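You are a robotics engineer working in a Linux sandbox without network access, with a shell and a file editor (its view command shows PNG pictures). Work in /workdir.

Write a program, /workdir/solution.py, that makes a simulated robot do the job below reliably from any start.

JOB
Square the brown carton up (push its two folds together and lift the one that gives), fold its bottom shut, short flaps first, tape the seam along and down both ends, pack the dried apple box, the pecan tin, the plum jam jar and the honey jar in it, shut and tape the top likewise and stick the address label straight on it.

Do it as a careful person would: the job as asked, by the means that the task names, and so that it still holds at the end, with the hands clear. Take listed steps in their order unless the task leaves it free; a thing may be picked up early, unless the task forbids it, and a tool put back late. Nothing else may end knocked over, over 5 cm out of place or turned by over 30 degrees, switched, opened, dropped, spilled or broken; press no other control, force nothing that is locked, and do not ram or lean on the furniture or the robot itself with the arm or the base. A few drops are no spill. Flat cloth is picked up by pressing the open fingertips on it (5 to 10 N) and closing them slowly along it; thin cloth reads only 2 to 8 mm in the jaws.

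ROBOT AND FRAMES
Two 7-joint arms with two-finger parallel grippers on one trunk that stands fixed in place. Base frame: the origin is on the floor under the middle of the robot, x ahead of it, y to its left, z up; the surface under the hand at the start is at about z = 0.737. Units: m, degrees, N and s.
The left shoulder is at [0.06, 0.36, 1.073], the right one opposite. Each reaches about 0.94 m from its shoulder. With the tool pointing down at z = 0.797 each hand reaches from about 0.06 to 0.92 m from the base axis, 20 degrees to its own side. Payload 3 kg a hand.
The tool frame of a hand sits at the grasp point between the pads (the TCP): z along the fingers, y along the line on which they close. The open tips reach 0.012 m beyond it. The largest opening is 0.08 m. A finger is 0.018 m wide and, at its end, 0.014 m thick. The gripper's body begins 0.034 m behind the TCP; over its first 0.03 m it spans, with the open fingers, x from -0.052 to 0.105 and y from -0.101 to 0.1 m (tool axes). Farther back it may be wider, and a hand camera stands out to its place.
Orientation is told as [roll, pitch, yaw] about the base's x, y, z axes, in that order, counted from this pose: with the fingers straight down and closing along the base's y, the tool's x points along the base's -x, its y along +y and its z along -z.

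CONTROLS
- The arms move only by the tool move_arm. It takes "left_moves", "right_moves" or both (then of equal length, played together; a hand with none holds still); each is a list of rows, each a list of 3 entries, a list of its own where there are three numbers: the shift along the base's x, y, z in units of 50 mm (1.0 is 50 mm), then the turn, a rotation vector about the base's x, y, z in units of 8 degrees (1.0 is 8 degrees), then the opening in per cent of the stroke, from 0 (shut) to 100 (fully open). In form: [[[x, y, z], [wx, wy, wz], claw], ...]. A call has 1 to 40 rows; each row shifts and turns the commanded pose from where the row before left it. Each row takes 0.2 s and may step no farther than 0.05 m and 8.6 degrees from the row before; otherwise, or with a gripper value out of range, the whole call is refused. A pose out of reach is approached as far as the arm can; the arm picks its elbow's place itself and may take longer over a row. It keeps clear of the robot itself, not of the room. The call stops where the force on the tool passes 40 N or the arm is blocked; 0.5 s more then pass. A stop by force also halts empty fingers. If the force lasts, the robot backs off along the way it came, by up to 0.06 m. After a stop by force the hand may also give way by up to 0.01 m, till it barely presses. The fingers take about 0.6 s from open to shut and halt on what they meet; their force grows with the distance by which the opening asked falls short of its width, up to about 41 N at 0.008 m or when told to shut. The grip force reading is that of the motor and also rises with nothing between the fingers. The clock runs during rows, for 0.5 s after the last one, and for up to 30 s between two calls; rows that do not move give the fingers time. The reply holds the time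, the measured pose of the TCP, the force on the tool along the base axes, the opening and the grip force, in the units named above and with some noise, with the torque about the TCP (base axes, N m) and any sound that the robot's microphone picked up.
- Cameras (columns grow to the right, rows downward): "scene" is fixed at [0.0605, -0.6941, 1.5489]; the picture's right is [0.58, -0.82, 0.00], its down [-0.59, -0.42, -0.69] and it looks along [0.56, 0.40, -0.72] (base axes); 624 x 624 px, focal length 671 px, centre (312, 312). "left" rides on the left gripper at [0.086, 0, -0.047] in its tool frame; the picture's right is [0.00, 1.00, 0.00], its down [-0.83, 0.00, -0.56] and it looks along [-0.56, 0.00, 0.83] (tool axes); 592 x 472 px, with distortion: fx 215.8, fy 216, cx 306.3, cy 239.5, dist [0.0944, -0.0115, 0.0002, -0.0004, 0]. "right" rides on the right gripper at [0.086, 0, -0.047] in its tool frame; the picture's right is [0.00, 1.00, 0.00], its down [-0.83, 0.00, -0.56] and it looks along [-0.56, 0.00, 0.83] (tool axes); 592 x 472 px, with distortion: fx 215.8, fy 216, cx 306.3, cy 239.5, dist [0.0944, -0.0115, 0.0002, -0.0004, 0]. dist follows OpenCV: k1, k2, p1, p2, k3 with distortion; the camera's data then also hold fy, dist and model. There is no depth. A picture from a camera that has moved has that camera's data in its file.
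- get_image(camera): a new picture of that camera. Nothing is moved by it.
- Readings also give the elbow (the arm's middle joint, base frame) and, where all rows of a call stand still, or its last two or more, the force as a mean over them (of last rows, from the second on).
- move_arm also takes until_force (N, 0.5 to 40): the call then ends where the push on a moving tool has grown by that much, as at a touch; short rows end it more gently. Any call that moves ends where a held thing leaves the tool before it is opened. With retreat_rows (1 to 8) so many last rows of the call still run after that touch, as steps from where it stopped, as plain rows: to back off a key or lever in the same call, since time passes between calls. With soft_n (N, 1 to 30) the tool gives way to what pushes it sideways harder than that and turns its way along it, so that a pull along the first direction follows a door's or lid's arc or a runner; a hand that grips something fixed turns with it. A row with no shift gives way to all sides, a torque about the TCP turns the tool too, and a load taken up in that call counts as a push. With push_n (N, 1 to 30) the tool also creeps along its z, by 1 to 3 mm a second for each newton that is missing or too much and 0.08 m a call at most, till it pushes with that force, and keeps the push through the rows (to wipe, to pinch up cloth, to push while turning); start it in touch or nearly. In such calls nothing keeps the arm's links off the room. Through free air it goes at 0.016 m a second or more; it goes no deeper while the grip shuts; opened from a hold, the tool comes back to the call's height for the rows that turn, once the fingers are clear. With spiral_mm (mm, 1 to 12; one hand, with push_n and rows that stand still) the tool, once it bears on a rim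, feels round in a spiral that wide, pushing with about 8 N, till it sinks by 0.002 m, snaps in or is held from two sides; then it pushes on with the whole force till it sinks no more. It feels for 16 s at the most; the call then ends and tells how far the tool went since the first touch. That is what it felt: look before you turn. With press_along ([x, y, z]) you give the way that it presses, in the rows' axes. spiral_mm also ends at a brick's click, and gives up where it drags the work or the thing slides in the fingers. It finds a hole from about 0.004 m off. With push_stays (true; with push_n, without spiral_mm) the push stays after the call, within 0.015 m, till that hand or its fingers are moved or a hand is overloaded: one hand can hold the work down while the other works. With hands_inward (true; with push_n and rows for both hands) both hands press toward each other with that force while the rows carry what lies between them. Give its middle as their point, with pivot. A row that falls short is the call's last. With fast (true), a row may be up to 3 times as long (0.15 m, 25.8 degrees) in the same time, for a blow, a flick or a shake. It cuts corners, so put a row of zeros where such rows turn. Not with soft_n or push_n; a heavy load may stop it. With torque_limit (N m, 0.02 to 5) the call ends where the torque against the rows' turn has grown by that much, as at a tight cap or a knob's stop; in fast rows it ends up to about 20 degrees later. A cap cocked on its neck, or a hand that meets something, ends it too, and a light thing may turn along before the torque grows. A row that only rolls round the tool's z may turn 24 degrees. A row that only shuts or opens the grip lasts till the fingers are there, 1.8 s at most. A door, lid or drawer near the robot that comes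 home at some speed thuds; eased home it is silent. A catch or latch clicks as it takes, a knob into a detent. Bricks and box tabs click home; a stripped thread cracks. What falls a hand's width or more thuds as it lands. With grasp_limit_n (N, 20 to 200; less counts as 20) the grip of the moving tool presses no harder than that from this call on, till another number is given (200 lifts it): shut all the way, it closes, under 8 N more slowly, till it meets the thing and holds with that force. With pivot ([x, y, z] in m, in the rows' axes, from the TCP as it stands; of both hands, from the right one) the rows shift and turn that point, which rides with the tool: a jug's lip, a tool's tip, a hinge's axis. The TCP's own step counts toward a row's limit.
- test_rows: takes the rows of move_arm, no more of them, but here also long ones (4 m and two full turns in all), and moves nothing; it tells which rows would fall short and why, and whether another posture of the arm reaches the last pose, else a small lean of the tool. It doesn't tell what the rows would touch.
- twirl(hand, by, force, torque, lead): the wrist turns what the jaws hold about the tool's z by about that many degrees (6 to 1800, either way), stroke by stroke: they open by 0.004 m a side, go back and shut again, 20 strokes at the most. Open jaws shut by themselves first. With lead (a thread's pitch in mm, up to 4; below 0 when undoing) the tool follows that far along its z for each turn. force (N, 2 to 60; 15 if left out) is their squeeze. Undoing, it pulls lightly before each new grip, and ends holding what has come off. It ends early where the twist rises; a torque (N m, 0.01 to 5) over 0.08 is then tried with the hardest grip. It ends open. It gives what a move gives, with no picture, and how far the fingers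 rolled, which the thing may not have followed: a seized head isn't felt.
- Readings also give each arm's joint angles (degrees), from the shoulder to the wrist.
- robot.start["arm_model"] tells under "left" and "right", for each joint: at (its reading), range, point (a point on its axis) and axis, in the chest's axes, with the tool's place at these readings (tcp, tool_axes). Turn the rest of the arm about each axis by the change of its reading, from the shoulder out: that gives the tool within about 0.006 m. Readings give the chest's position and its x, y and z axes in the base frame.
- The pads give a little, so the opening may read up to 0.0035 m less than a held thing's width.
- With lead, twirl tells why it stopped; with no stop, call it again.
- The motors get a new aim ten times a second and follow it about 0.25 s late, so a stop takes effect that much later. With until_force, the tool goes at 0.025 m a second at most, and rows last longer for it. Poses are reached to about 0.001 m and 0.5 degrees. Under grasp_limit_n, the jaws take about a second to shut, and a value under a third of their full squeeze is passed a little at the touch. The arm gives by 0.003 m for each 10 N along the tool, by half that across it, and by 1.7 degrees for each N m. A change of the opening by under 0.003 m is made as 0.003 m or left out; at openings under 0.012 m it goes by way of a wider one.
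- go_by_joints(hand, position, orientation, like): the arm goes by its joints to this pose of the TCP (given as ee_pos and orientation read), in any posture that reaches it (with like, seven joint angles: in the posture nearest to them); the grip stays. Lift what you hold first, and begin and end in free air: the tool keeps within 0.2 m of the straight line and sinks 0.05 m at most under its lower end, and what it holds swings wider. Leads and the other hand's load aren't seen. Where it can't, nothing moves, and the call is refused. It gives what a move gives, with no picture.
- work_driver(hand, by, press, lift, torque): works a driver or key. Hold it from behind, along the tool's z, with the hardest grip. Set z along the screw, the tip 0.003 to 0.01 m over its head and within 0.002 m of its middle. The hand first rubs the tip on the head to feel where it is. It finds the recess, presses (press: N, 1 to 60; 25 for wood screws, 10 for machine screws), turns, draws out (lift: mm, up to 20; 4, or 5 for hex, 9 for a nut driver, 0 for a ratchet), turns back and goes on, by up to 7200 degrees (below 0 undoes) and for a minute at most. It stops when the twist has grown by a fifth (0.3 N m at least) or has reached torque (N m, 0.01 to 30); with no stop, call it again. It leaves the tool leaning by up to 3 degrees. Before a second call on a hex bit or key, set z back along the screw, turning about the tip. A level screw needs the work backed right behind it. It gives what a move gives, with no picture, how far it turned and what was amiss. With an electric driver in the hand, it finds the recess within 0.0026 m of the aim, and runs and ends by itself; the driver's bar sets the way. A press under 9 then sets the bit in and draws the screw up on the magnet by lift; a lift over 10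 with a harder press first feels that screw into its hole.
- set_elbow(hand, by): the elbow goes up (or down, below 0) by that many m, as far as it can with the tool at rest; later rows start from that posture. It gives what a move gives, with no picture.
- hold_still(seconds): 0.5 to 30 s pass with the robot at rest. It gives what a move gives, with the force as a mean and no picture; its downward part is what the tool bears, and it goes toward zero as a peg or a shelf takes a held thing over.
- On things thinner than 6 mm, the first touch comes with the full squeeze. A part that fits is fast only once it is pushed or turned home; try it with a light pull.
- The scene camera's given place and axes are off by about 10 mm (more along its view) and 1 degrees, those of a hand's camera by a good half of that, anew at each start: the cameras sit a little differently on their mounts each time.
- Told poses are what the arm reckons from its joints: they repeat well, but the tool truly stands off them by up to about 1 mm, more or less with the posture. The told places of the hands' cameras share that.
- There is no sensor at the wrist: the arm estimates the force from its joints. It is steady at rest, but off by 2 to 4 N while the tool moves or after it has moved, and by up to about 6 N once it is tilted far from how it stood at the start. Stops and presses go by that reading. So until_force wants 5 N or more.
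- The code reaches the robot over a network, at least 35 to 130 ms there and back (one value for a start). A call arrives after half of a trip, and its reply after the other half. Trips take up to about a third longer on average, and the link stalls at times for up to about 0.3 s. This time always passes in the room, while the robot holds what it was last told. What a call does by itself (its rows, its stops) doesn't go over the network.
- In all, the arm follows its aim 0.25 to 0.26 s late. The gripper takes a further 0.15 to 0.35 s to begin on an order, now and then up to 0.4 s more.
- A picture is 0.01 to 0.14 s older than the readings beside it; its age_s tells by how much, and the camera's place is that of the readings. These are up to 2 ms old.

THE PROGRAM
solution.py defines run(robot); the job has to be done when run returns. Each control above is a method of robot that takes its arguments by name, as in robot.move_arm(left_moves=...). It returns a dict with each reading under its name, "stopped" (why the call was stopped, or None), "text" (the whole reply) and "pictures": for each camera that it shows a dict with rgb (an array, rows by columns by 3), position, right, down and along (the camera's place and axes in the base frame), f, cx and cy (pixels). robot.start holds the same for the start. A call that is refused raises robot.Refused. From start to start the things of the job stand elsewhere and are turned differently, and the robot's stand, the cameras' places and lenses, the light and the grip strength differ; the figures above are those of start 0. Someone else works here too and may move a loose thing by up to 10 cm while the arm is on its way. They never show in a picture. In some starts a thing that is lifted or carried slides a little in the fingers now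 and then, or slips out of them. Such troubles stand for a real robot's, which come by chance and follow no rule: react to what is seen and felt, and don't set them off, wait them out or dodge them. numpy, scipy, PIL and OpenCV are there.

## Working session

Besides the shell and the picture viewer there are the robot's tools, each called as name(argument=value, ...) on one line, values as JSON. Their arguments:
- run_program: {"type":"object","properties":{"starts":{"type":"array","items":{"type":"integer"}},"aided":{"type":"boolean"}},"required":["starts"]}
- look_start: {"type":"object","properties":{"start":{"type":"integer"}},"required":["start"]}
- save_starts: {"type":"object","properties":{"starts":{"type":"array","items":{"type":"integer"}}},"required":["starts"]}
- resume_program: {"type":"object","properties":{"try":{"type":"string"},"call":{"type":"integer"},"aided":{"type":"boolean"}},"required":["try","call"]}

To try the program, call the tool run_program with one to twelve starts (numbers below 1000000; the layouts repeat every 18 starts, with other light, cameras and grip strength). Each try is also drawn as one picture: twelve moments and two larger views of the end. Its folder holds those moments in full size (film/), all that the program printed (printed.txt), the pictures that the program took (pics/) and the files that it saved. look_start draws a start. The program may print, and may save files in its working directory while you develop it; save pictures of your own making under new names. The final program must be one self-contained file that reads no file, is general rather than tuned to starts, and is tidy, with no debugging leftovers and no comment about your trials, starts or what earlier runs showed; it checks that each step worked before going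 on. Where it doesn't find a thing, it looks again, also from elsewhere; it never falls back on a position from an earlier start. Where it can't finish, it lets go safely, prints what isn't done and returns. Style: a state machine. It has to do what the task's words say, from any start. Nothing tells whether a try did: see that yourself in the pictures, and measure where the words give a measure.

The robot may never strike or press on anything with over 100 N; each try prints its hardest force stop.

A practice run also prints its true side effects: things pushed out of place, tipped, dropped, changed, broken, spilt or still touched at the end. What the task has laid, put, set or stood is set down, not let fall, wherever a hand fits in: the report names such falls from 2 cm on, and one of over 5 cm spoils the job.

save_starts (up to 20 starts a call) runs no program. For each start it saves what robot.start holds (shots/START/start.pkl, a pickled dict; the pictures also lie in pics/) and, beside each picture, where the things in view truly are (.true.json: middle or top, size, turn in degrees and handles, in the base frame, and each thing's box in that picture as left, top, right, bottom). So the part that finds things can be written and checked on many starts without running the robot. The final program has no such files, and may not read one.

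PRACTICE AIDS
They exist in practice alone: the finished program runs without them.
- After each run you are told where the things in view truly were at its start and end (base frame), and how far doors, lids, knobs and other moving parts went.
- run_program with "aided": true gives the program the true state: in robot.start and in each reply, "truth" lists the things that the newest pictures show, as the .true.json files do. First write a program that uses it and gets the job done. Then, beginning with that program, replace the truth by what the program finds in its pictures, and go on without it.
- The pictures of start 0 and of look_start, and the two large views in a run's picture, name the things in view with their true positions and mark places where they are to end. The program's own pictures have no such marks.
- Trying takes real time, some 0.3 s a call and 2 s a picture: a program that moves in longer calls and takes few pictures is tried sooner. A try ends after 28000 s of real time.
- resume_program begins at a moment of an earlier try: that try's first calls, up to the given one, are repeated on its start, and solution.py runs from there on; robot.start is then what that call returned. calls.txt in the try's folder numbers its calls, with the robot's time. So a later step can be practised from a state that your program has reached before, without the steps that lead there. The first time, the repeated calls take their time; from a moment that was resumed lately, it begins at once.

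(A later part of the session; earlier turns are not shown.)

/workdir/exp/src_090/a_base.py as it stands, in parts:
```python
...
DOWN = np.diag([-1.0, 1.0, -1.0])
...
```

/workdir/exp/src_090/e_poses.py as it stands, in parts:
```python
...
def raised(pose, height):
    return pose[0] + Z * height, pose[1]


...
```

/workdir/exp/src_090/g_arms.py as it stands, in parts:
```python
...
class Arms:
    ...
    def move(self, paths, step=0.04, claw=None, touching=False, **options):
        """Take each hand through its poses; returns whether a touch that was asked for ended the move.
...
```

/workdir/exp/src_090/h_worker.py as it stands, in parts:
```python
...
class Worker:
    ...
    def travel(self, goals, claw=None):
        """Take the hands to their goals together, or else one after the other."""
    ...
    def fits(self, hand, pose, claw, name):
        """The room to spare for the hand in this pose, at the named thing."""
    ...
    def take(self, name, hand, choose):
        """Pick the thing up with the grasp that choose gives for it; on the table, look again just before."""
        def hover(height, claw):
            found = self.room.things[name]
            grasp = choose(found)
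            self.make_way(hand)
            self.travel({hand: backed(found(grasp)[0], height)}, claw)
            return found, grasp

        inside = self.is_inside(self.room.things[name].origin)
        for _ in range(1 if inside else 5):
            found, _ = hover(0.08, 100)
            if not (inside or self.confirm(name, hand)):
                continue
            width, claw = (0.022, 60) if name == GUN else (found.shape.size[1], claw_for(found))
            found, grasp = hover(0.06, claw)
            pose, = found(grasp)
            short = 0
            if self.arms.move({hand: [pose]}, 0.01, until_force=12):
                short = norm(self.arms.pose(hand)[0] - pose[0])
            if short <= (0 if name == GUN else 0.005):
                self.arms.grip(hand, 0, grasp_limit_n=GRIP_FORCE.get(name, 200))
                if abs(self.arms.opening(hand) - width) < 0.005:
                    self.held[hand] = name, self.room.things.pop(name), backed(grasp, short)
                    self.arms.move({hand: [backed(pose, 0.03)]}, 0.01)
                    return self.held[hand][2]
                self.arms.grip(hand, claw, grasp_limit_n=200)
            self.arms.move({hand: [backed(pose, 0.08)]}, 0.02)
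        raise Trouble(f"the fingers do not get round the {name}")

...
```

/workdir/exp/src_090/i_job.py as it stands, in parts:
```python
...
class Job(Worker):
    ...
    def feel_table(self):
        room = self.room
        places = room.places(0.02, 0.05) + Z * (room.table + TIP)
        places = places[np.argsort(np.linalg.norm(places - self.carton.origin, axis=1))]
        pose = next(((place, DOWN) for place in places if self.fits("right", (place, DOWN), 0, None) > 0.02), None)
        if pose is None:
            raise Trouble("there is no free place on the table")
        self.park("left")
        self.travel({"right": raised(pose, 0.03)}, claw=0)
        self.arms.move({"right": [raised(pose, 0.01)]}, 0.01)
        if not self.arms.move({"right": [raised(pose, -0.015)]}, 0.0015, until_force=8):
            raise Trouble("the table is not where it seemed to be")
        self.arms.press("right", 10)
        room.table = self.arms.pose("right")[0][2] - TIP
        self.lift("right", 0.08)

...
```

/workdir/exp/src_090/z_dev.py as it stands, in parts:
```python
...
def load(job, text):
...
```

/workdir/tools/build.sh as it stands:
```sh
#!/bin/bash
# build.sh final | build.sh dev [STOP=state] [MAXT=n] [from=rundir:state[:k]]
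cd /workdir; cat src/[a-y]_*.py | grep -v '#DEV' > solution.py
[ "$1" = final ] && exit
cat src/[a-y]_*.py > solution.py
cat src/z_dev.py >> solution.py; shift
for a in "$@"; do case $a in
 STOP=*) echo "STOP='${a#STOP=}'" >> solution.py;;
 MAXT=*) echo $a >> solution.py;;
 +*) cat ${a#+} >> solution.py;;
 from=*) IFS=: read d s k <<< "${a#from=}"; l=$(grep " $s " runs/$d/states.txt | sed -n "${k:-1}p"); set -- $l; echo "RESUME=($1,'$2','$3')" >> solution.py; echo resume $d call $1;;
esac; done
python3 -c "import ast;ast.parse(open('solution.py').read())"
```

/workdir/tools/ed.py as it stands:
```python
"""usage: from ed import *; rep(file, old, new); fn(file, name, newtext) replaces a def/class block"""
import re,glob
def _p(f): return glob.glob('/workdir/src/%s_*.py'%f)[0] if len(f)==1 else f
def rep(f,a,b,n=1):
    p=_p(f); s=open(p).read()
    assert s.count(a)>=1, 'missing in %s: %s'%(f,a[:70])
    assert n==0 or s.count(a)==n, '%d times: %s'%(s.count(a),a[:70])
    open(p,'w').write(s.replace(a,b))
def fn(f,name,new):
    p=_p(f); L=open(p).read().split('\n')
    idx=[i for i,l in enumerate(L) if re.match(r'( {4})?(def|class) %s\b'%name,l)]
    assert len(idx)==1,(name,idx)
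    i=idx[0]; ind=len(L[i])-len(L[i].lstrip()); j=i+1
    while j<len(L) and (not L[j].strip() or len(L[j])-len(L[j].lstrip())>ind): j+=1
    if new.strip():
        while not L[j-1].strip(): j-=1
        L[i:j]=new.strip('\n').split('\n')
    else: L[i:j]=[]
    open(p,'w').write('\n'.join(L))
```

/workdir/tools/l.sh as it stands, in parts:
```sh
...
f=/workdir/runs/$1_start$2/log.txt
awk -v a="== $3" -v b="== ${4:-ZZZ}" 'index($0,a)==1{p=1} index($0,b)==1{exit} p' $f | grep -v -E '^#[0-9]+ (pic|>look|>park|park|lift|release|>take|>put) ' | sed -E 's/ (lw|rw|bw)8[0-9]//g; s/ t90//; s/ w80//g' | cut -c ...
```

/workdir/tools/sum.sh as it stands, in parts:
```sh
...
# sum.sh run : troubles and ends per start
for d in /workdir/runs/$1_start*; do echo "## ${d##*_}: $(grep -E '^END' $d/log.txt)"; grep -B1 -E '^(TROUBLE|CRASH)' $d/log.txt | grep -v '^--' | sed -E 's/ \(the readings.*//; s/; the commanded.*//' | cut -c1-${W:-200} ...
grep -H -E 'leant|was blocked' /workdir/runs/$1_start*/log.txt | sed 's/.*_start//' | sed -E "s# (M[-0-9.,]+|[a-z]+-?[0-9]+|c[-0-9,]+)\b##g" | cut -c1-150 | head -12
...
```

View /workdir/view/m.png

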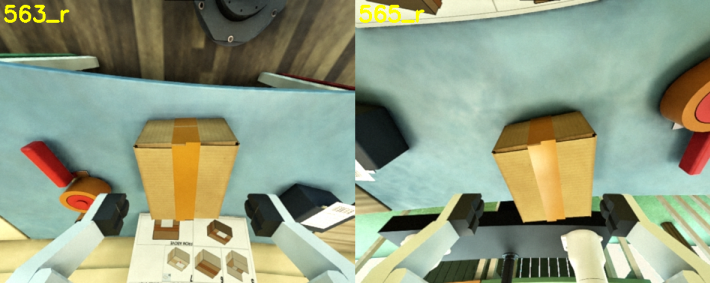

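```bash
cd /workdir; python3 - <<'EOF'
import glob,json,numpy as np
d='/workdir/runs/090_start2025'
C=[l.split() for l in open(d+'/calls.txt')]
t=[float(c[1]) for c in C]; kinds=[c[3] for c in C]
imgs=[i for i,k in enumerate(kinds) if k=='get_image']
F=sorted([f for f in glob.glob(d+'/pics/*.json') if not f.split('/')[-1].startswith('000') and 'scene' not in f],key=lambda f:int(f.split('/')[-1].split('_')[0]))
print(len(imgs),len(F))
for i,f in zip(imgs,F):
    p=json.load(open(f))
    if p['position'][2]<0.95:
        print(C[i][0],f.split('/')[-1][:-5],np.round(p['position'][:2],2),' '.join('P' if kinds[k]=='get_image' else '%.1f'%(t[k]-t[k-1]) for k in range(i+1,i+9)))
EOF
```

```text
106 106
32 042_left [ 0.6  -0.03] 4.1 3.0 2.0 1.7 1.3 1.9 P 3.0
39 051_left [ 0.52 -0.1 ] 3.0 P 2.3 3.0 1.4 1.4 5.3 2.0
41 053_left [ 0.5  -0.02] 2.3 3.0 1.4 1.4 5.3 2.0 1.4 1.0
52 068_right [ 0.4  -0.12] 2.3 3.0 1.9 1.2 8.7 2.0 1.6 1.0
62 081_right [ 0.51 -0.03] 2.0 3.0 1.6 1.4 8.9 4.0 1.8 1.4
191 228_right [ 0.39 -0.72] 2.0 3.0 1.6 1.4 9.1 3.2 4.5 P
310 355_right [0.46 0.13] 1.6 3.0 1.8 1.4 4.8 2.8 2.2 1.2
337 383_right [ 0.51 -0.89] 1.7 3.0 1.6 1.3 6.4 2.8 2.2 1.2
364 412_right [ 0.67 -0.6 ] 2.0 3.0 1.7 1.2 8.4 2.6 2.8 1.2
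387 436_right [0.61 0.04] 1.6 3.0 1.9 1.5 6.8 2.6 2.8 1.0
472 525_right [ 0.39 -0.73] 2.0 3.0 1.6 1.4 9.0 3.2 4.4 P
```

```bash
cd /workdir; tools/build.sh dev MAXT=8; python3 - <<'EOF'
for s in (2024,2025,2026):
    C=[l.split() for l in open('/workdir/runs/090_start%d/calls.txt'%s)]
    t=[0]+[float(c[1]) for c in C]
    print(s,' '.join('%.1f'%(t[i+1]-t[i]) for i in range(16,28)))
    print('  ',' '.join('%s%s:%.1f'%(c[3][0],c[0],t[i+1]-t[i]) for i,c in enumerate(C) if c[3] in('go_by_joints','set_elbow','hold_still')))
EOF
```

```text
2024 2.9 0.0 8.3 1.2 5.3 1.1 3.2 0.8 0.8 0.8 1.0 9.2
   g12:1.1 s20:1.2 g32:0.8 g58:0.8 s85:2.9 s87:1.5 h92:6.6 g102:0.9 g103:4.0 h122:15.6 h145:10.6 g199:1.6 s218:1.6 g225:3.8 h247:6.6 g256:1.1 s299:1.6 s318:1.3 g341:0.8 h397:6.6 h413:6.6 g419:3.4 h440:10.6 s497:1.2 s507:1.4 g514:0.7 h523:1.0 s534:1.1 g571:1.0
2025 0.1 9.5 1.6 4.1 1.2 2.3 0.8 1.0 10.2 0.1 0.1 5.3
   s19:1.6 s101:1.6 s121:2.3 h128:6.5 g138:1.0 g139:3.4 h158:15.6 s164:1.2 h182:10.6 s237:1.2 s256:1.4 g257:0.8 g261:1.5 g270:0.8 g271:3.7 h293:6.6 g302:0.9 s378:1.4 g379:1.1 h414:6.6 h430:6.6 g436:0.9 g437:3.7 h459:10.6 g468:1.5 s532:1.5 h541:1.1
2026 2.9 0.2 6.6 0.1 4.1 1.5 5.8 1.3 2.9 0.8 0.9 1.8
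   g12:1.2 g22:1.5 g30:0.9 g37:0.9 g52:0.9 s76:3.0 s78:1.4 h84:6.6 s88:1.4 g95:0.9 g96:3.3 h115:15.6 h138:10.6 g193:1.5 g212:0.8 g231:0.9 g232:3.6 h254:6.6 g263:1.1 s292:1.3 g293:0.9 s313:1.5 s336:1.9 s365:1.3 h393:6.6 h409:6.6 g415:3.6 h437:10.6 g446:1.5 s501:1.3 s506:1.5 h520:1.2 s535:1.3 s564:1.7 g565:0.9
```

run_program(starts=[2025,2029,2030], aided=true)

```text
start 2025: the program ran to its end; ended at 1193 s after 574 calls; force stops 1, the hardest at 40 N; side effects: none; picture: runs/091_start2025/film.png
truly, at the start (base frame, m): brown carton middle [0.593, -0.285, 0.735], turned -94.0 degrees; dried apple box middle [0.54, 0.137, 0.75], turned -176.0 degrees; brown carton inside top [0.548, -0.282, 0.822], turned -94.0 degrees; pecan tin middle [0.601, 0.01, 0.748], turned 22.0 degrees; plum jam jar middle [0.474, -0.06, 0.762], turned -155.0 degrees; honey jar middle [0.611, -0.112, 0.762], turned -3.0 degrees; address label middle [0.721, 0.023, 0.808], turned -77.0 degrees; brown carton back bottom flap middle [0.487, -0.448, 0.745], turned to 0.0 degrees (shut 90.0, open 0.0); brown carton front bottom flap middle [0.499, -0.279, 0.735], turned to 0.0 degrees (shut 90.0, open 0.0); brown carton left bottom flap middle [0.505, -0.244, 0.742], turned to 0.0 degrees (shut 90.0, open 0.0); brown carton right bottom flap middle [0.488, -0.484, 0.738], turned to -0.0 degrees (shut 90.0, open 0.0); brown carton back wall middle [0.581, -0.455, 0.745], turned to 178.0 degrees (shut 90.0, open 0.0); brown carton left wall middle [0.595, -0.25, 0.742], turned to 2.0 degrees (shut 90.0, open 0.0); brown carton right wall middle [0.578, -0.49, 0.738], turned to 2.0 degrees (shut 90.0, open 0.0); label feeder middle [0.746, 0.028, 0.771],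 turned -77.0 degrees; brown carton back top flap middle [0.674, -0.461, 0.745], turned to 0.0 degrees (shut 90.0, open 0.0)
truly, at the end (base frame, m): brown carton middle [0.544, -0.296, 0.785], turned -172.0 degrees; address label middle [0.525, -0.167, 0.838], turned -82.0 degrees; red tape gun middle [0.527, -0.687, 0.762], turned 8.0 degrees
truly, parts that move: brown carton back bottom flap turns from 90 (shut) to 0 (open) degrees: 0 at the start, 0 to 90.3 on the way, 90 at the end; brown carton front bottom flap turns from 90 (shut) to 0 (open) degrees: 0 at the start, -0.2 to 90.3 on the way, 90 at the end; brown carton left bottom flap turns from 90 (shut) to 0 (open) degrees: 0 at the start, 0 to 145.9 on the way, 89.7 at the end; brown carton right bottom flap turns from 90 (shut) to 0 (open) degrees: -0 at the start, -0 to 146.3 on the way, 89.7 at the end; brown carton back wall turns from 90 (shut) to 0 (open) degrees: 178 at the start, 45 to 178 on the way, 92.1 at the end; brown carton left wall turns from 90 (shut) to 0 (open) degrees: 2 at the start, 2 to 135 on the way, 87.9 at the end; brown carton right wall turns from 90 (shut) to 0 (open) degrees: 2 at the start, 2 to 135 on the way, 87.9 at the end; brown carton back top flap turns from 90 (shut) to 0 (open) degrees: 0 at the start, -5.7 to 90.3 on the way, 90.2 at the end
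The carton is packed, taped and labelled.

start 2029: the program ran to its end; ended at 1152 s after 586 calls; force stops 0; side effects: none; picture: runs/091_start2029/film.png
truly, at the start (base frame, m): brown carton middle [0.572, -0.183, 0.742], turned -86.0 degrees; dried apple box middle [0.519, 0.202, 0.757], turned 134.0 degrees; brown carton inside top [0.528, -0.186, 0.829], turned -86.0 degrees; pecan tin middle [0.635, 0.152, 0.755], turned 81.0 degrees; plum jam jar middle [0.611, 0.031, 0.769], turned 94.0 degrees; honey jar middle [0.524, 0.056, 0.769], turned -103.0 degrees; address label middle [0.77, 0.13, 0.815], turned -104.0 degrees; brown carton front bottom flap middle [0.479, -0.189, 0.742], turned to 0.0 degrees (shut 90.0, open 0.0); brown carton left bottom flap middle [0.48, -0.154, 0.749], turned to 0.0 degrees (shut 90.0, open 0.0); brown carton back bottom flap middle [0.491, -0.359, 0.752], turned to 0.0 degrees (shut 90.0, open 0.0); brown carton left wall middle [0.57, -0.148, 0.749], turned to 2.0 degrees (shut 90.0, open 0.0); brown carton back wall middle [0.584, -0.352, 0.752], turned to 178.0 degrees (shut 90.0, open 0.0); brown carton left top flap middle [0.66, -0.141, 0.749], turned to 0.0 degrees (shut 90.0, open 0.0); brown carton front top flap middle [0.666, -0.176, 0.742], turned to 0.0 degrees (shut 90.0, open 0.0); brown carton back top flap middle [0.678, -0.345, 0.752], turned to 0.0 degrees (shut 90.0, open 0.0); label feeder middle [0.795, 0.123, 0.778], turned -104.0 degrees
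truly, at the end (base frame, m): brown carton middle [0.57, -0.384, 0.793], turned -177.0 degrees; address label middle [0.564, -0.255, 0.845], turned -87.0 degrees; brown carton front top flap middle [0.568, -0.341, 0.843], turned to 90.2 degrees (shut 90.0, open 0.0); brown carton right top flap middle [0.485, -0.3, 0.839], turned to 90.0 degrees (shut 90.0, open 0.0); red tape gun middle [0.663, -0.61, 0.769], turned -4.0 degrees
truly, parts that move: brown carton front bottom flap turns from 90 (shut) to 0 (open) degrees: 0 at the start, -0.1 to 90.3 on the way, 90 at the end; brown carton left bottom flap turns from 90 (shut) to 0 (open) degrees: 0 at the start, 0 to 146.9 on the way, 89.7 at the end; brown carton back bottom flap turns from 90 (shut) to 0 (open) degrees: 0 at the start, 0 to 90.3 on the way, 90 at the end; brown carton left wall turns from 90 (shut) to 0 (open) degrees: 2 at the start, 2 to 135 on the way, 88 at the end; brown carton back wall turns from 90 (shut) to 0 (open) degrees: 178 at the start, 45 to 178 on the way, 92 at the end; brown carton left top flap turns from 90 (shut) to 0 (open) degrees: 0 at the start, -0.7 to 133.4 on the way, 90 at the end; brown carton front top flap turns from 90 (shut) to 0 (open) degrees: 0 at the start, -85.2 to 90.3 on the way, 90.2 at the end; brown carton back top flap turns from 90 (shut) to 0 (open) degrees: 0 at the start, -5.5 to 90.3 on the way, 90.2 at the end
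Trying to pack the goods: the left hand found nothing to press on
The carton is packed, taped and labelled.

start 2030: the program ran to its end; ended at 1208 s after 586 calls; force stops 0; side effects: none; picture: runs/091_start2030/film.png
truly, at the start (base frame, m): brown carton middle [0.48, -0.347, 0.751], turned -83.0 degrees; dried apple box middle [0.462, 0.089, 0.766], turned -113.0 degrees; brown carton inside top [0.436, -0.353, 0.838], turned -83.0 degrees; pecan tin middle [0.577, -0.002, 0.764], turned 118.0 degrees; plum jam jar middle [0.489, -0.14, 0.778], turned -73.0 degrees; honey jar middle [0.435, -0.057, 0.778], turned -179.0 degrees; address label middle [0.701, -0.041, 0.824], turned -99.0 degrees; label feeder middle [0.727, -0.045, 0.787], turned -99.0 degrees; brown carton front bottom flap middle [0.387, -0.358, 0.751], turned to 0.0 degrees (shut 90.0, open 0.0); brown carton left bottom flap middle [0.386, -0.323, 0.758], turned to 0.0 degrees (shut 90.0, open 0.0); brown carton back bottom flap middle [0.407, -0.527, 0.761], turned to 0.0 degrees (shut 90.0, open 0.0); brown carton left wall middle [0.476, -0.312, 0.758], turned to 2.0 degrees (shut 90.0, open 0.0); brown carton back wall middle [0.5, -0.516, 0.761], turned to 178.0 degrees (shut 90.0, open 0.0); brown carton left top flap middle [0.565, -0.301, 0.758], turned to 0.0 degrees (shut 90.0, open 0.0); brown carton front top flap middle [0.573, -0.336, 0.751], turned to 0.0 degrees (shut 90.0, open 0.0); brown carton back top flap middle [0.594, -0.504, 0.761], turned to 0.0 degrees (shut 90.0, open 0.0)
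truly, at the end (base frame, m): brown carton middle [0.498, -0.471, 0.801], turned -178.0 degrees; address label middle [0.496, -0.343, 0.854], turned -88.0 degrees; brown carton front top flap middle [0.497, -0.428, 0.852], turned to 90.2 degrees (shut 90.0, open 0.0); brown carton right top flap middle [0.413, -0.386, 0.848], turned to 90.0 degrees (shut 90.0, open 0.0); brown carton right wall middle [0.37, -0.389, 0.801], turned to 88.0 degrees (shut 90.0, open 0.0); red tape gun middle [0.587, -0.705, 0.778], turned -1.0 degrees; brown carton back top flap middle [0.488, -0.341, 0.852], turned to 90.2 degrees (shut 90.0, open 0.0); brown carton left top flap middle [0.571, -0.383, 0.848], turned to 90.0 degrees (shut 90.0, open 0.0)
truly, parts that move: brown carton front bottom flap turns from 90 (shut) to 0 (open) degrees: 0 at the start, -0.6 to 90.3 on the way, 90 at the end; brown carton left bottom flap turns from 90 (shut) to 0 (open) degrees: 0 at the start, 0 to 146.3 on the way, 89.7 at the end; brown carton back bottom flap turns from 90 (shut) to 0 (open) degrees: 0 at the start, 0 to 90.3 on the way, 90 at the end; brown carton left wall turns from 90 (shut) to 0 (open) degrees: 2 at the start, 2 to 135 on the way, 88 at the end; brown carton back wall turns from 90 (shut) to 0 (open) degrees: 178 at the start, 45 to 178 on the way, 92 at the end; brown carton left top flap turns from 90 (shut) to 0 (open) degrees: 0 at the start, -0.5 to 132.4 on the way, 90 at the end; brown carton front top flap turns from 90 (shut) to 0 (open) degrees: 0 at the start, -86.4 to 90.3 on the way, 90.2 at the end; brown carton back top flap turns from 90 (shut) to 0 (open) degrees: 0 at the start, -5.7 to 90.3 on the way, 90.2 at the end
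The carton is packed, taped and labelled.
```

```bash
cd /workdir; tools/build.sh final; f='s/ (lw|rw|bw)8[0-9]//g; s/ \(the readings.*//; s/ c[-0-9,]+ y-?[0-9]+ t[0-9]+//'; grep -B5 -A3 "40 N" runs/091_start2025/log.txt | sed -E "$f" | cut -c1-260; echo; grep -B22 -A14 "TROUBLE" runs/091_start2029/log.txt | sed -E "$f" | cut -c1-110 | grep -v -E "pic|park|joints"
```

```text
#18 >park L 370,501,1099 F1,-1,-1 w80    
#19 >park L 370,500,1100 F1,-1,-0 w80    SET_ELBOW
    joints -14,-39,-9,150,-6,69,-19
#20 >feel_table R 421,-340,776 F0,-1,0 w0 lw2   
#21 feel_table R 420,-340,756 F0,1,1 w0 lw2   
#22 feel_table R 420,-340,746 F2,-0,-1 w10 e15 lw2  !! stopped in row 10 (right hand): the force on the tool passed its limit at 40 N
#23 feel_table R 420,-340,746 F-1,-2,11 w0 e3 lw2   
#24 lift R 420,-340,821 F1,0,-2 w0 e5 lw2   
   table seen 0.9 felt 0.5

   see dried apple box 0.478,-0.325,91.460 trust 0.84 shape0 err -3,0 -2.5 
== pack @279 t569 real659
#283 >look L 628,154,1036 F0,-1,-0 w80 ftf-49  
   see pecan tin 0.634,0.152,81.313 trust 0.91 shape0 err -1,0 0.3 
#285 >slide L 634,153,824 F1,0,1 w24 ftf-49  
#286 slide L 634,152,785 F1,-1,0 w24 ftf-49  
#287 slide L 635,151,782 F2,0,1 w24 ftf-49  
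#288 slide L 635,152,779 F1,0,0 w24 ftf-49  
#289 slide L 635,152,776 F2,0,1 w24 ftf-49  
#290 slide L 635,152,774 F1,-1,1 w24 ftf-49  
#291 slide L 634,152,772 F2,-1,0 w24 ftf-49  
#292 slide L 635,152,770 F2,-0,1 w24 ftf-49  
#293 slide L 635,151,767 F1,-0,1 w24 ftf-49  
#294 slide L 635,151,765 F1,0,0 w24 ftf-49  
#295 slide L 634,152,762 F1,1,1 w24 ftf-49  
#296 slide L 634,151,760 F1,-0,1 w24 ftf-49  
TROUBLE pack the left hand found nothing to press on
#297 back_off L 634,152,799 F1,-1,-1 w24 ftf-49  
== pack @298 t596 real679
#299 >look L 627,154,1036 F1,0,1 w80 ftf-49  
   see pecan tin 0.539,0.175,82.422 trust 0.90 shape0 err -3,-0 0.4 
#301 >look L 490,-175,1138 F2,-1,0 w80 | R 489,-411,1138 F0,0,-0 w80 ftf-49  
   see carton 0.571,-0.293,3.689 [-49.1   1.   -1.8  78. ] trust 0.71 err -1,-1 yaw 0.7 | ftf-49
#305 >hover R 540,180,841 F0,-0,-1 w80   
   see pecan tin 0.540,0.172,81.536 trust 0.87 shape0 err -2,-3 -0.5 
```

```bash
cd /workdir; echo "feel_table stops in dev logs: $(grep -h 'feel_table.*40 N' runs/0[789]*/log.txt | wc -l) of $(grep -h 'table seen' runs/0[789]*/log.txt | wc -l)"; grep -h 'table seen' runs/0[89]*/log.txt | awk '{print $5}' | sort -n | sed -n '1p;$p' | paste -s; cd tools; cat > _e.py <<'EOF'
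from ed import *
rep('i','self.fits("right", (place, DOWN), 0, None)','self.fits("right", (place, DOWN), 25, None)')
rep('i','self.travel({"right": raised(pose, 0.03)}, claw=0)','self.travel({"right": raised(pose, 0.03)}, claw=25)')
rep('h','if self.arms.move({hand: [pose]}, 0.01, until_force=12):','if self.arms.move({hand: [pose]}, 0.003, until_force=12):')
EOF
python3 _e.py; rm _e.py; cd ..; tools/build.sh dev STOP=square
```

```text
feel_table stops in dev logs: 2 of 98
-0.3	1.3
```

run_program(starts=[2025,2029], aided=true)

```text
start 2025: the program ran to its end; ended at 210 s after 85 calls; force stops 0; side effects: none; picture: runs/092_start2025/film.png
truly, at the start (base frame, m): brown carton middle [0.593, -0.285, 0.735], turned -94.0 degrees; dried apple box middle [0.54, 0.137, 0.75], turned -176.0 degrees; brown carton inside top [0.548, -0.282, 0.822], turned -94.0 degrees; pecan tin middle [0.601, 0.01, 0.748], turned 22.0 degrees; plum jam jar middle [0.474, -0.06, 0.762], turned -155.0 degrees; honey jar middle [0.611, -0.112, 0.762], turned -3.0 degrees; address label middle [0.721, 0.023, 0.808], turned -77.0 degrees; brown carton back bottom flap middle [0.487, -0.448, 0.745], turned to 0.0 degrees (shut 90.0, open 0.0); brown carton front bottom flap middle [0.499, -0.279, 0.735], turned to 0.0 degrees (shut 90.0, open 0.0); brown carton left bottom flap middle [0.505, -0.244, 0.742], turned to 0.0 degrees (shut 90.0, open 0.0); brown carton right bottom flap middle [0.488, -0.484, 0.738], turned to -0.0 degrees (shut 90.0, open 0.0); brown carton back wall middle [0.581, -0.455, 0.745], turned to 178.0 degrees (shut 90.0, open 0.0); brown carton left wall middle [0.595, -0.25, 0.742], turned to 2.0 degrees (shut 90.0, open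 0.0); brown carton right wall middle [0.578, -0.49, 0.738], turned to 2.0 degrees (shut 90.0, open 0.0); label feeder middle [0.746, 0.028, 0.771], turned -77.0 degrees; brown carton back top flap middle [0.674, -0.461, 0.745], turned to 0.0 degrees (shut 90.0, open 0.0)
truly, at the end (base frame, m): brown carton middle [0.502, -0.228, 0.735], turned -95.0 degrees; dried apple box middle [0.54, 0.137, 0.75], turned -176.0 degrees; brown carton inside top [0.457, -0.225, 0.822], turned -95.0 degrees; pecan tin middle [0.521, -0.82, 0.748], turned 22.0 degrees; plum jam jar middle [0.782, -0.579, 0.762], turned -156.0 degrees; honey jar middle [0.641, 0.12, 0.762], turned -3.0 degrees; address label middle [0.721, 0.023, 0.808], turned -77.0 degrees; red tape gun middle [0.528, -0.686, 0.762], turned 8.0 degrees; brown carton right top flap middle [0.575, -0.44, 0.738], turned to -0.0 degrees (shut 90.0, open 0.0); brown carton back top flap middle [0.582, -0.405, 0.745], turned to 0.0 degrees (shut 90.0, open 0.0); leaflet middle [0.86, -0.289, 0.866], turned -90.0 degrees; brown carton right wall middle [0.486, -0.433, 0.738], turned to 2.0 degrees (shut 90.0, open 0.0); brown carton back wall middle [0.488, -0.397, 0.745], turned to 178.0 degrees (shut 90.0, open 0.0); brown carton right bottom flap middle [0.396, -0.425, 0.738], turned to -0.0 degrees (shut 90.0, open 0.0); brown carton front top flap middle [0.595, -0.235, 0.735], turned to 0.0 degrees (shut 90.0, open 0.0); brown carton back bottom flap middle [0.395, -0.39, 0.745], turned to 0.0 degrees (shut 90.0, open 0.0)
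truly, parts that move: brown carton back bottom flap turns from 90 (shut) to 0 (open) degrees: 0 at the start, 0 to 0 on the way, 0 at the end; brown carton front bottom flap turns from 90 (shut) to 0 (open) degrees: 0 at the start, 0 to 0 on the way, 0 at the end; brown carton left bottom flap turns from 90 (shut) to 0 (open) degrees: 0 at the start, 0 to 0 on the way, 0 at the end; brown carton right bottom flap turns from 90 (shut) to 0 (open) degrees: -0 at the start, -0 to -0 on the way, -0 at the end; brown carton back wall turns from 90 (shut) to 0 (open) degrees: 178 at the start, 178 to 178 on the way, 178 at the end; brown carton left wall turns from 90 (shut) to 0 (open) degrees: 2 at the start, 2 to 2 on the way, 2 at the end; brown carton right wall turns from 90 (shut) to 0 (open) degrees: 2 at the start, 2 to 2 on the way, 2 at the end; brown carton back top flap turns from 90 (shut) to 0 (open) degrees: 0 at the start, 0 to 0 on the way, 0 at the end

start 2029: the program ran to its end; ended at 115 s after 53 calls; force stops 0; side effects: none; picture: runs/092_start2029/film.png
truly, at the start (base frame, m): brown carton middle [0.572, -0.183, 0.742], turned -86.0 degrees; dried apple box middle [0.519, 0.202, 0.757], turned 134.0 degrees; brown carton inside top [0.528, -0.186, 0.829], turned -86.0 degrees; pecan tin middle [0.635, 0.152, 0.755], turned 81.0 degrees; plum jam jar middle [0.611, 0.031, 0.769], turned 94.0 degrees; honey jar middle [0.524, 0.056, 0.769], turned -103.0 degrees; address label middle [0.77, 0.13, 0.815], turned -104.0 degrees; brown carton front bottom flap middle [0.479, -0.189, 0.742], turned to 0.0 degrees (shut 90.0, open 0.0); brown carton left bottom flap middle [0.48, -0.154, 0.749], turned to 0.0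 degrees (shut 90.0, open 0.0); brown carton back bottom flap middle [0.491, -0.359, 0.752], turned to 0.0 degrees (shut 90.0, open 0.0); brown carton left wall middle [0.57, -0.148, 0.749], turned to 2.0 degrees (shut 90.0, open 0.0); brown carton back wall middle [0.584, -0.352, 0.752], turned to 178.0 degrees (shut 90.0, open 0.0); brown carton left top flap middle [0.66, -0.141, 0.749], turned to 0.0 degrees (shut 90.0, open 0.0); brown carton front top flap middle [0.666, -0.176, 0.742], turned to 0.0 degrees (shut 90.0, open 0.0); brown carton back top flap middle [0.678, -0.345, 0.752], turned to 0.0 degrees (shut 90.0, open 0.0); label feeder middle [0.795, 0.123, 0.778], turned -104.0 degrees
truly, at the end (base frame, m): brown carton middle [0.572, -0.183, 0.742], turned -86.0 degrees; dried apple box middle [0.519, 0.202, 0.757], turned 134.0 degrees; brown carton inside top [0.528, -0.186, 0.829], turned -86.0 degrees; pecan tin middle [0.635, 0.152, 0.755], turned 81.0 degrees; plum jam jar middle [0.683, 0.279, 0.769], turned 93.0 degrees; honey jar middle [0.581, 0.279, 0.769], turned -103.0 degrees; address label middle [0.77, 0.13, 0.815], turned -104.0 degrees; label feeder middle [0.795, 0.123, 0.778], turned -104.0 degrees; brown carton right bottom flap middle [0.497, -0.394, 0.745], turned to -0.0 degrees (shut 90.0, open 0.0); red tape gun middle [0.663, -0.607, 0.769], turned -4.0 degrees
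truly, parts that move: brown carton front bottom flap turns from 90 (shut) to 0 (open) degrees: 0 at the start, 0 to 0 on the way, 0 at the end; brown carton left bottom flap turns from 90 (shut) to 0 (open) degrees: 0 at the start, 0 to 0 on the way, 0 at the end; brown carton back bottom flap turns from 90 (shut) to 0 (open) degrees: 0 at the start, 0 to 0 on the way, 0 at the end; brown carton left wall turns from 90 (shut) to 0 (open) degrees: 2 at the start, 2 to 2 on the way, 2 at the end; brown carton back wall turns from 90 (shut) to 0 (open) degrees: 178 at the start, 178 to 178 on the way, 178 at the end; brown carton left top flap turns from 90 (shut) to 0 (open) degrees: 0 at the start, 0 to 0 on the way, 0 at the end; brown carton front top flap turns from 90 (shut) to 0 (open) degrees: 0 at the start, 0 to 0 on the way, 0 at the end; brown carton back top flap turns from 90 (shut) to 0 (open) degrees: 0 at the start, 0 to 0 on the way, 0 at the end
```

```bash
cd /workdir; grep -h -E "table seen|feel_table.*!!|TROUBLE| take .*!!" runs/092_*/log.txt | cut -c1-140; tools/build.sh final; cp solution.py exp/final_093.py; rm -rf exp/src_093; cp -r src exp/src_093; diff exp/final_090.py solution.py; grep -c -E "#DEV|truth|globals|open\(" solution.py
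```

```text
#22 feel_table R 420,-341,746 F1,0,0 w20 e14 lw2  !! stopped in row 10 (right hand): the force on the tool changed by as much as was asked; 
   table seen 1.1 felt 0.6
#22 feel_table R 760,-260,752 F-0,0,-1 w20 e14 lw2 c572,-183,742 y-86 t0 !! stopped in row 11 (right hand): the force on the tool changed by
   table seen 1.7 felt 0.1
1355c1355
<             if self.arms.move({hand: [pose]}, 0.01, until_force=12):
---
>             if self.arms.move({hand: [pose]}, 0.003, until_force=12):
1586c1586
<         pose = next(((place, DOWN) for place in places if self.fits("right", (place, DOWN), 0, None) > 0.02), None)
---
>         pose = next(((place, DOWN) for place in places if self.fits("right", (place, DOWN), 25, None) > 0.02), None)
1590c1590
<         self.travel({"right": raised(pose, 0.03)}, claw=0)
---
>         self.travel({"right": raised(pose, 0.03)}, claw=25)
0
```

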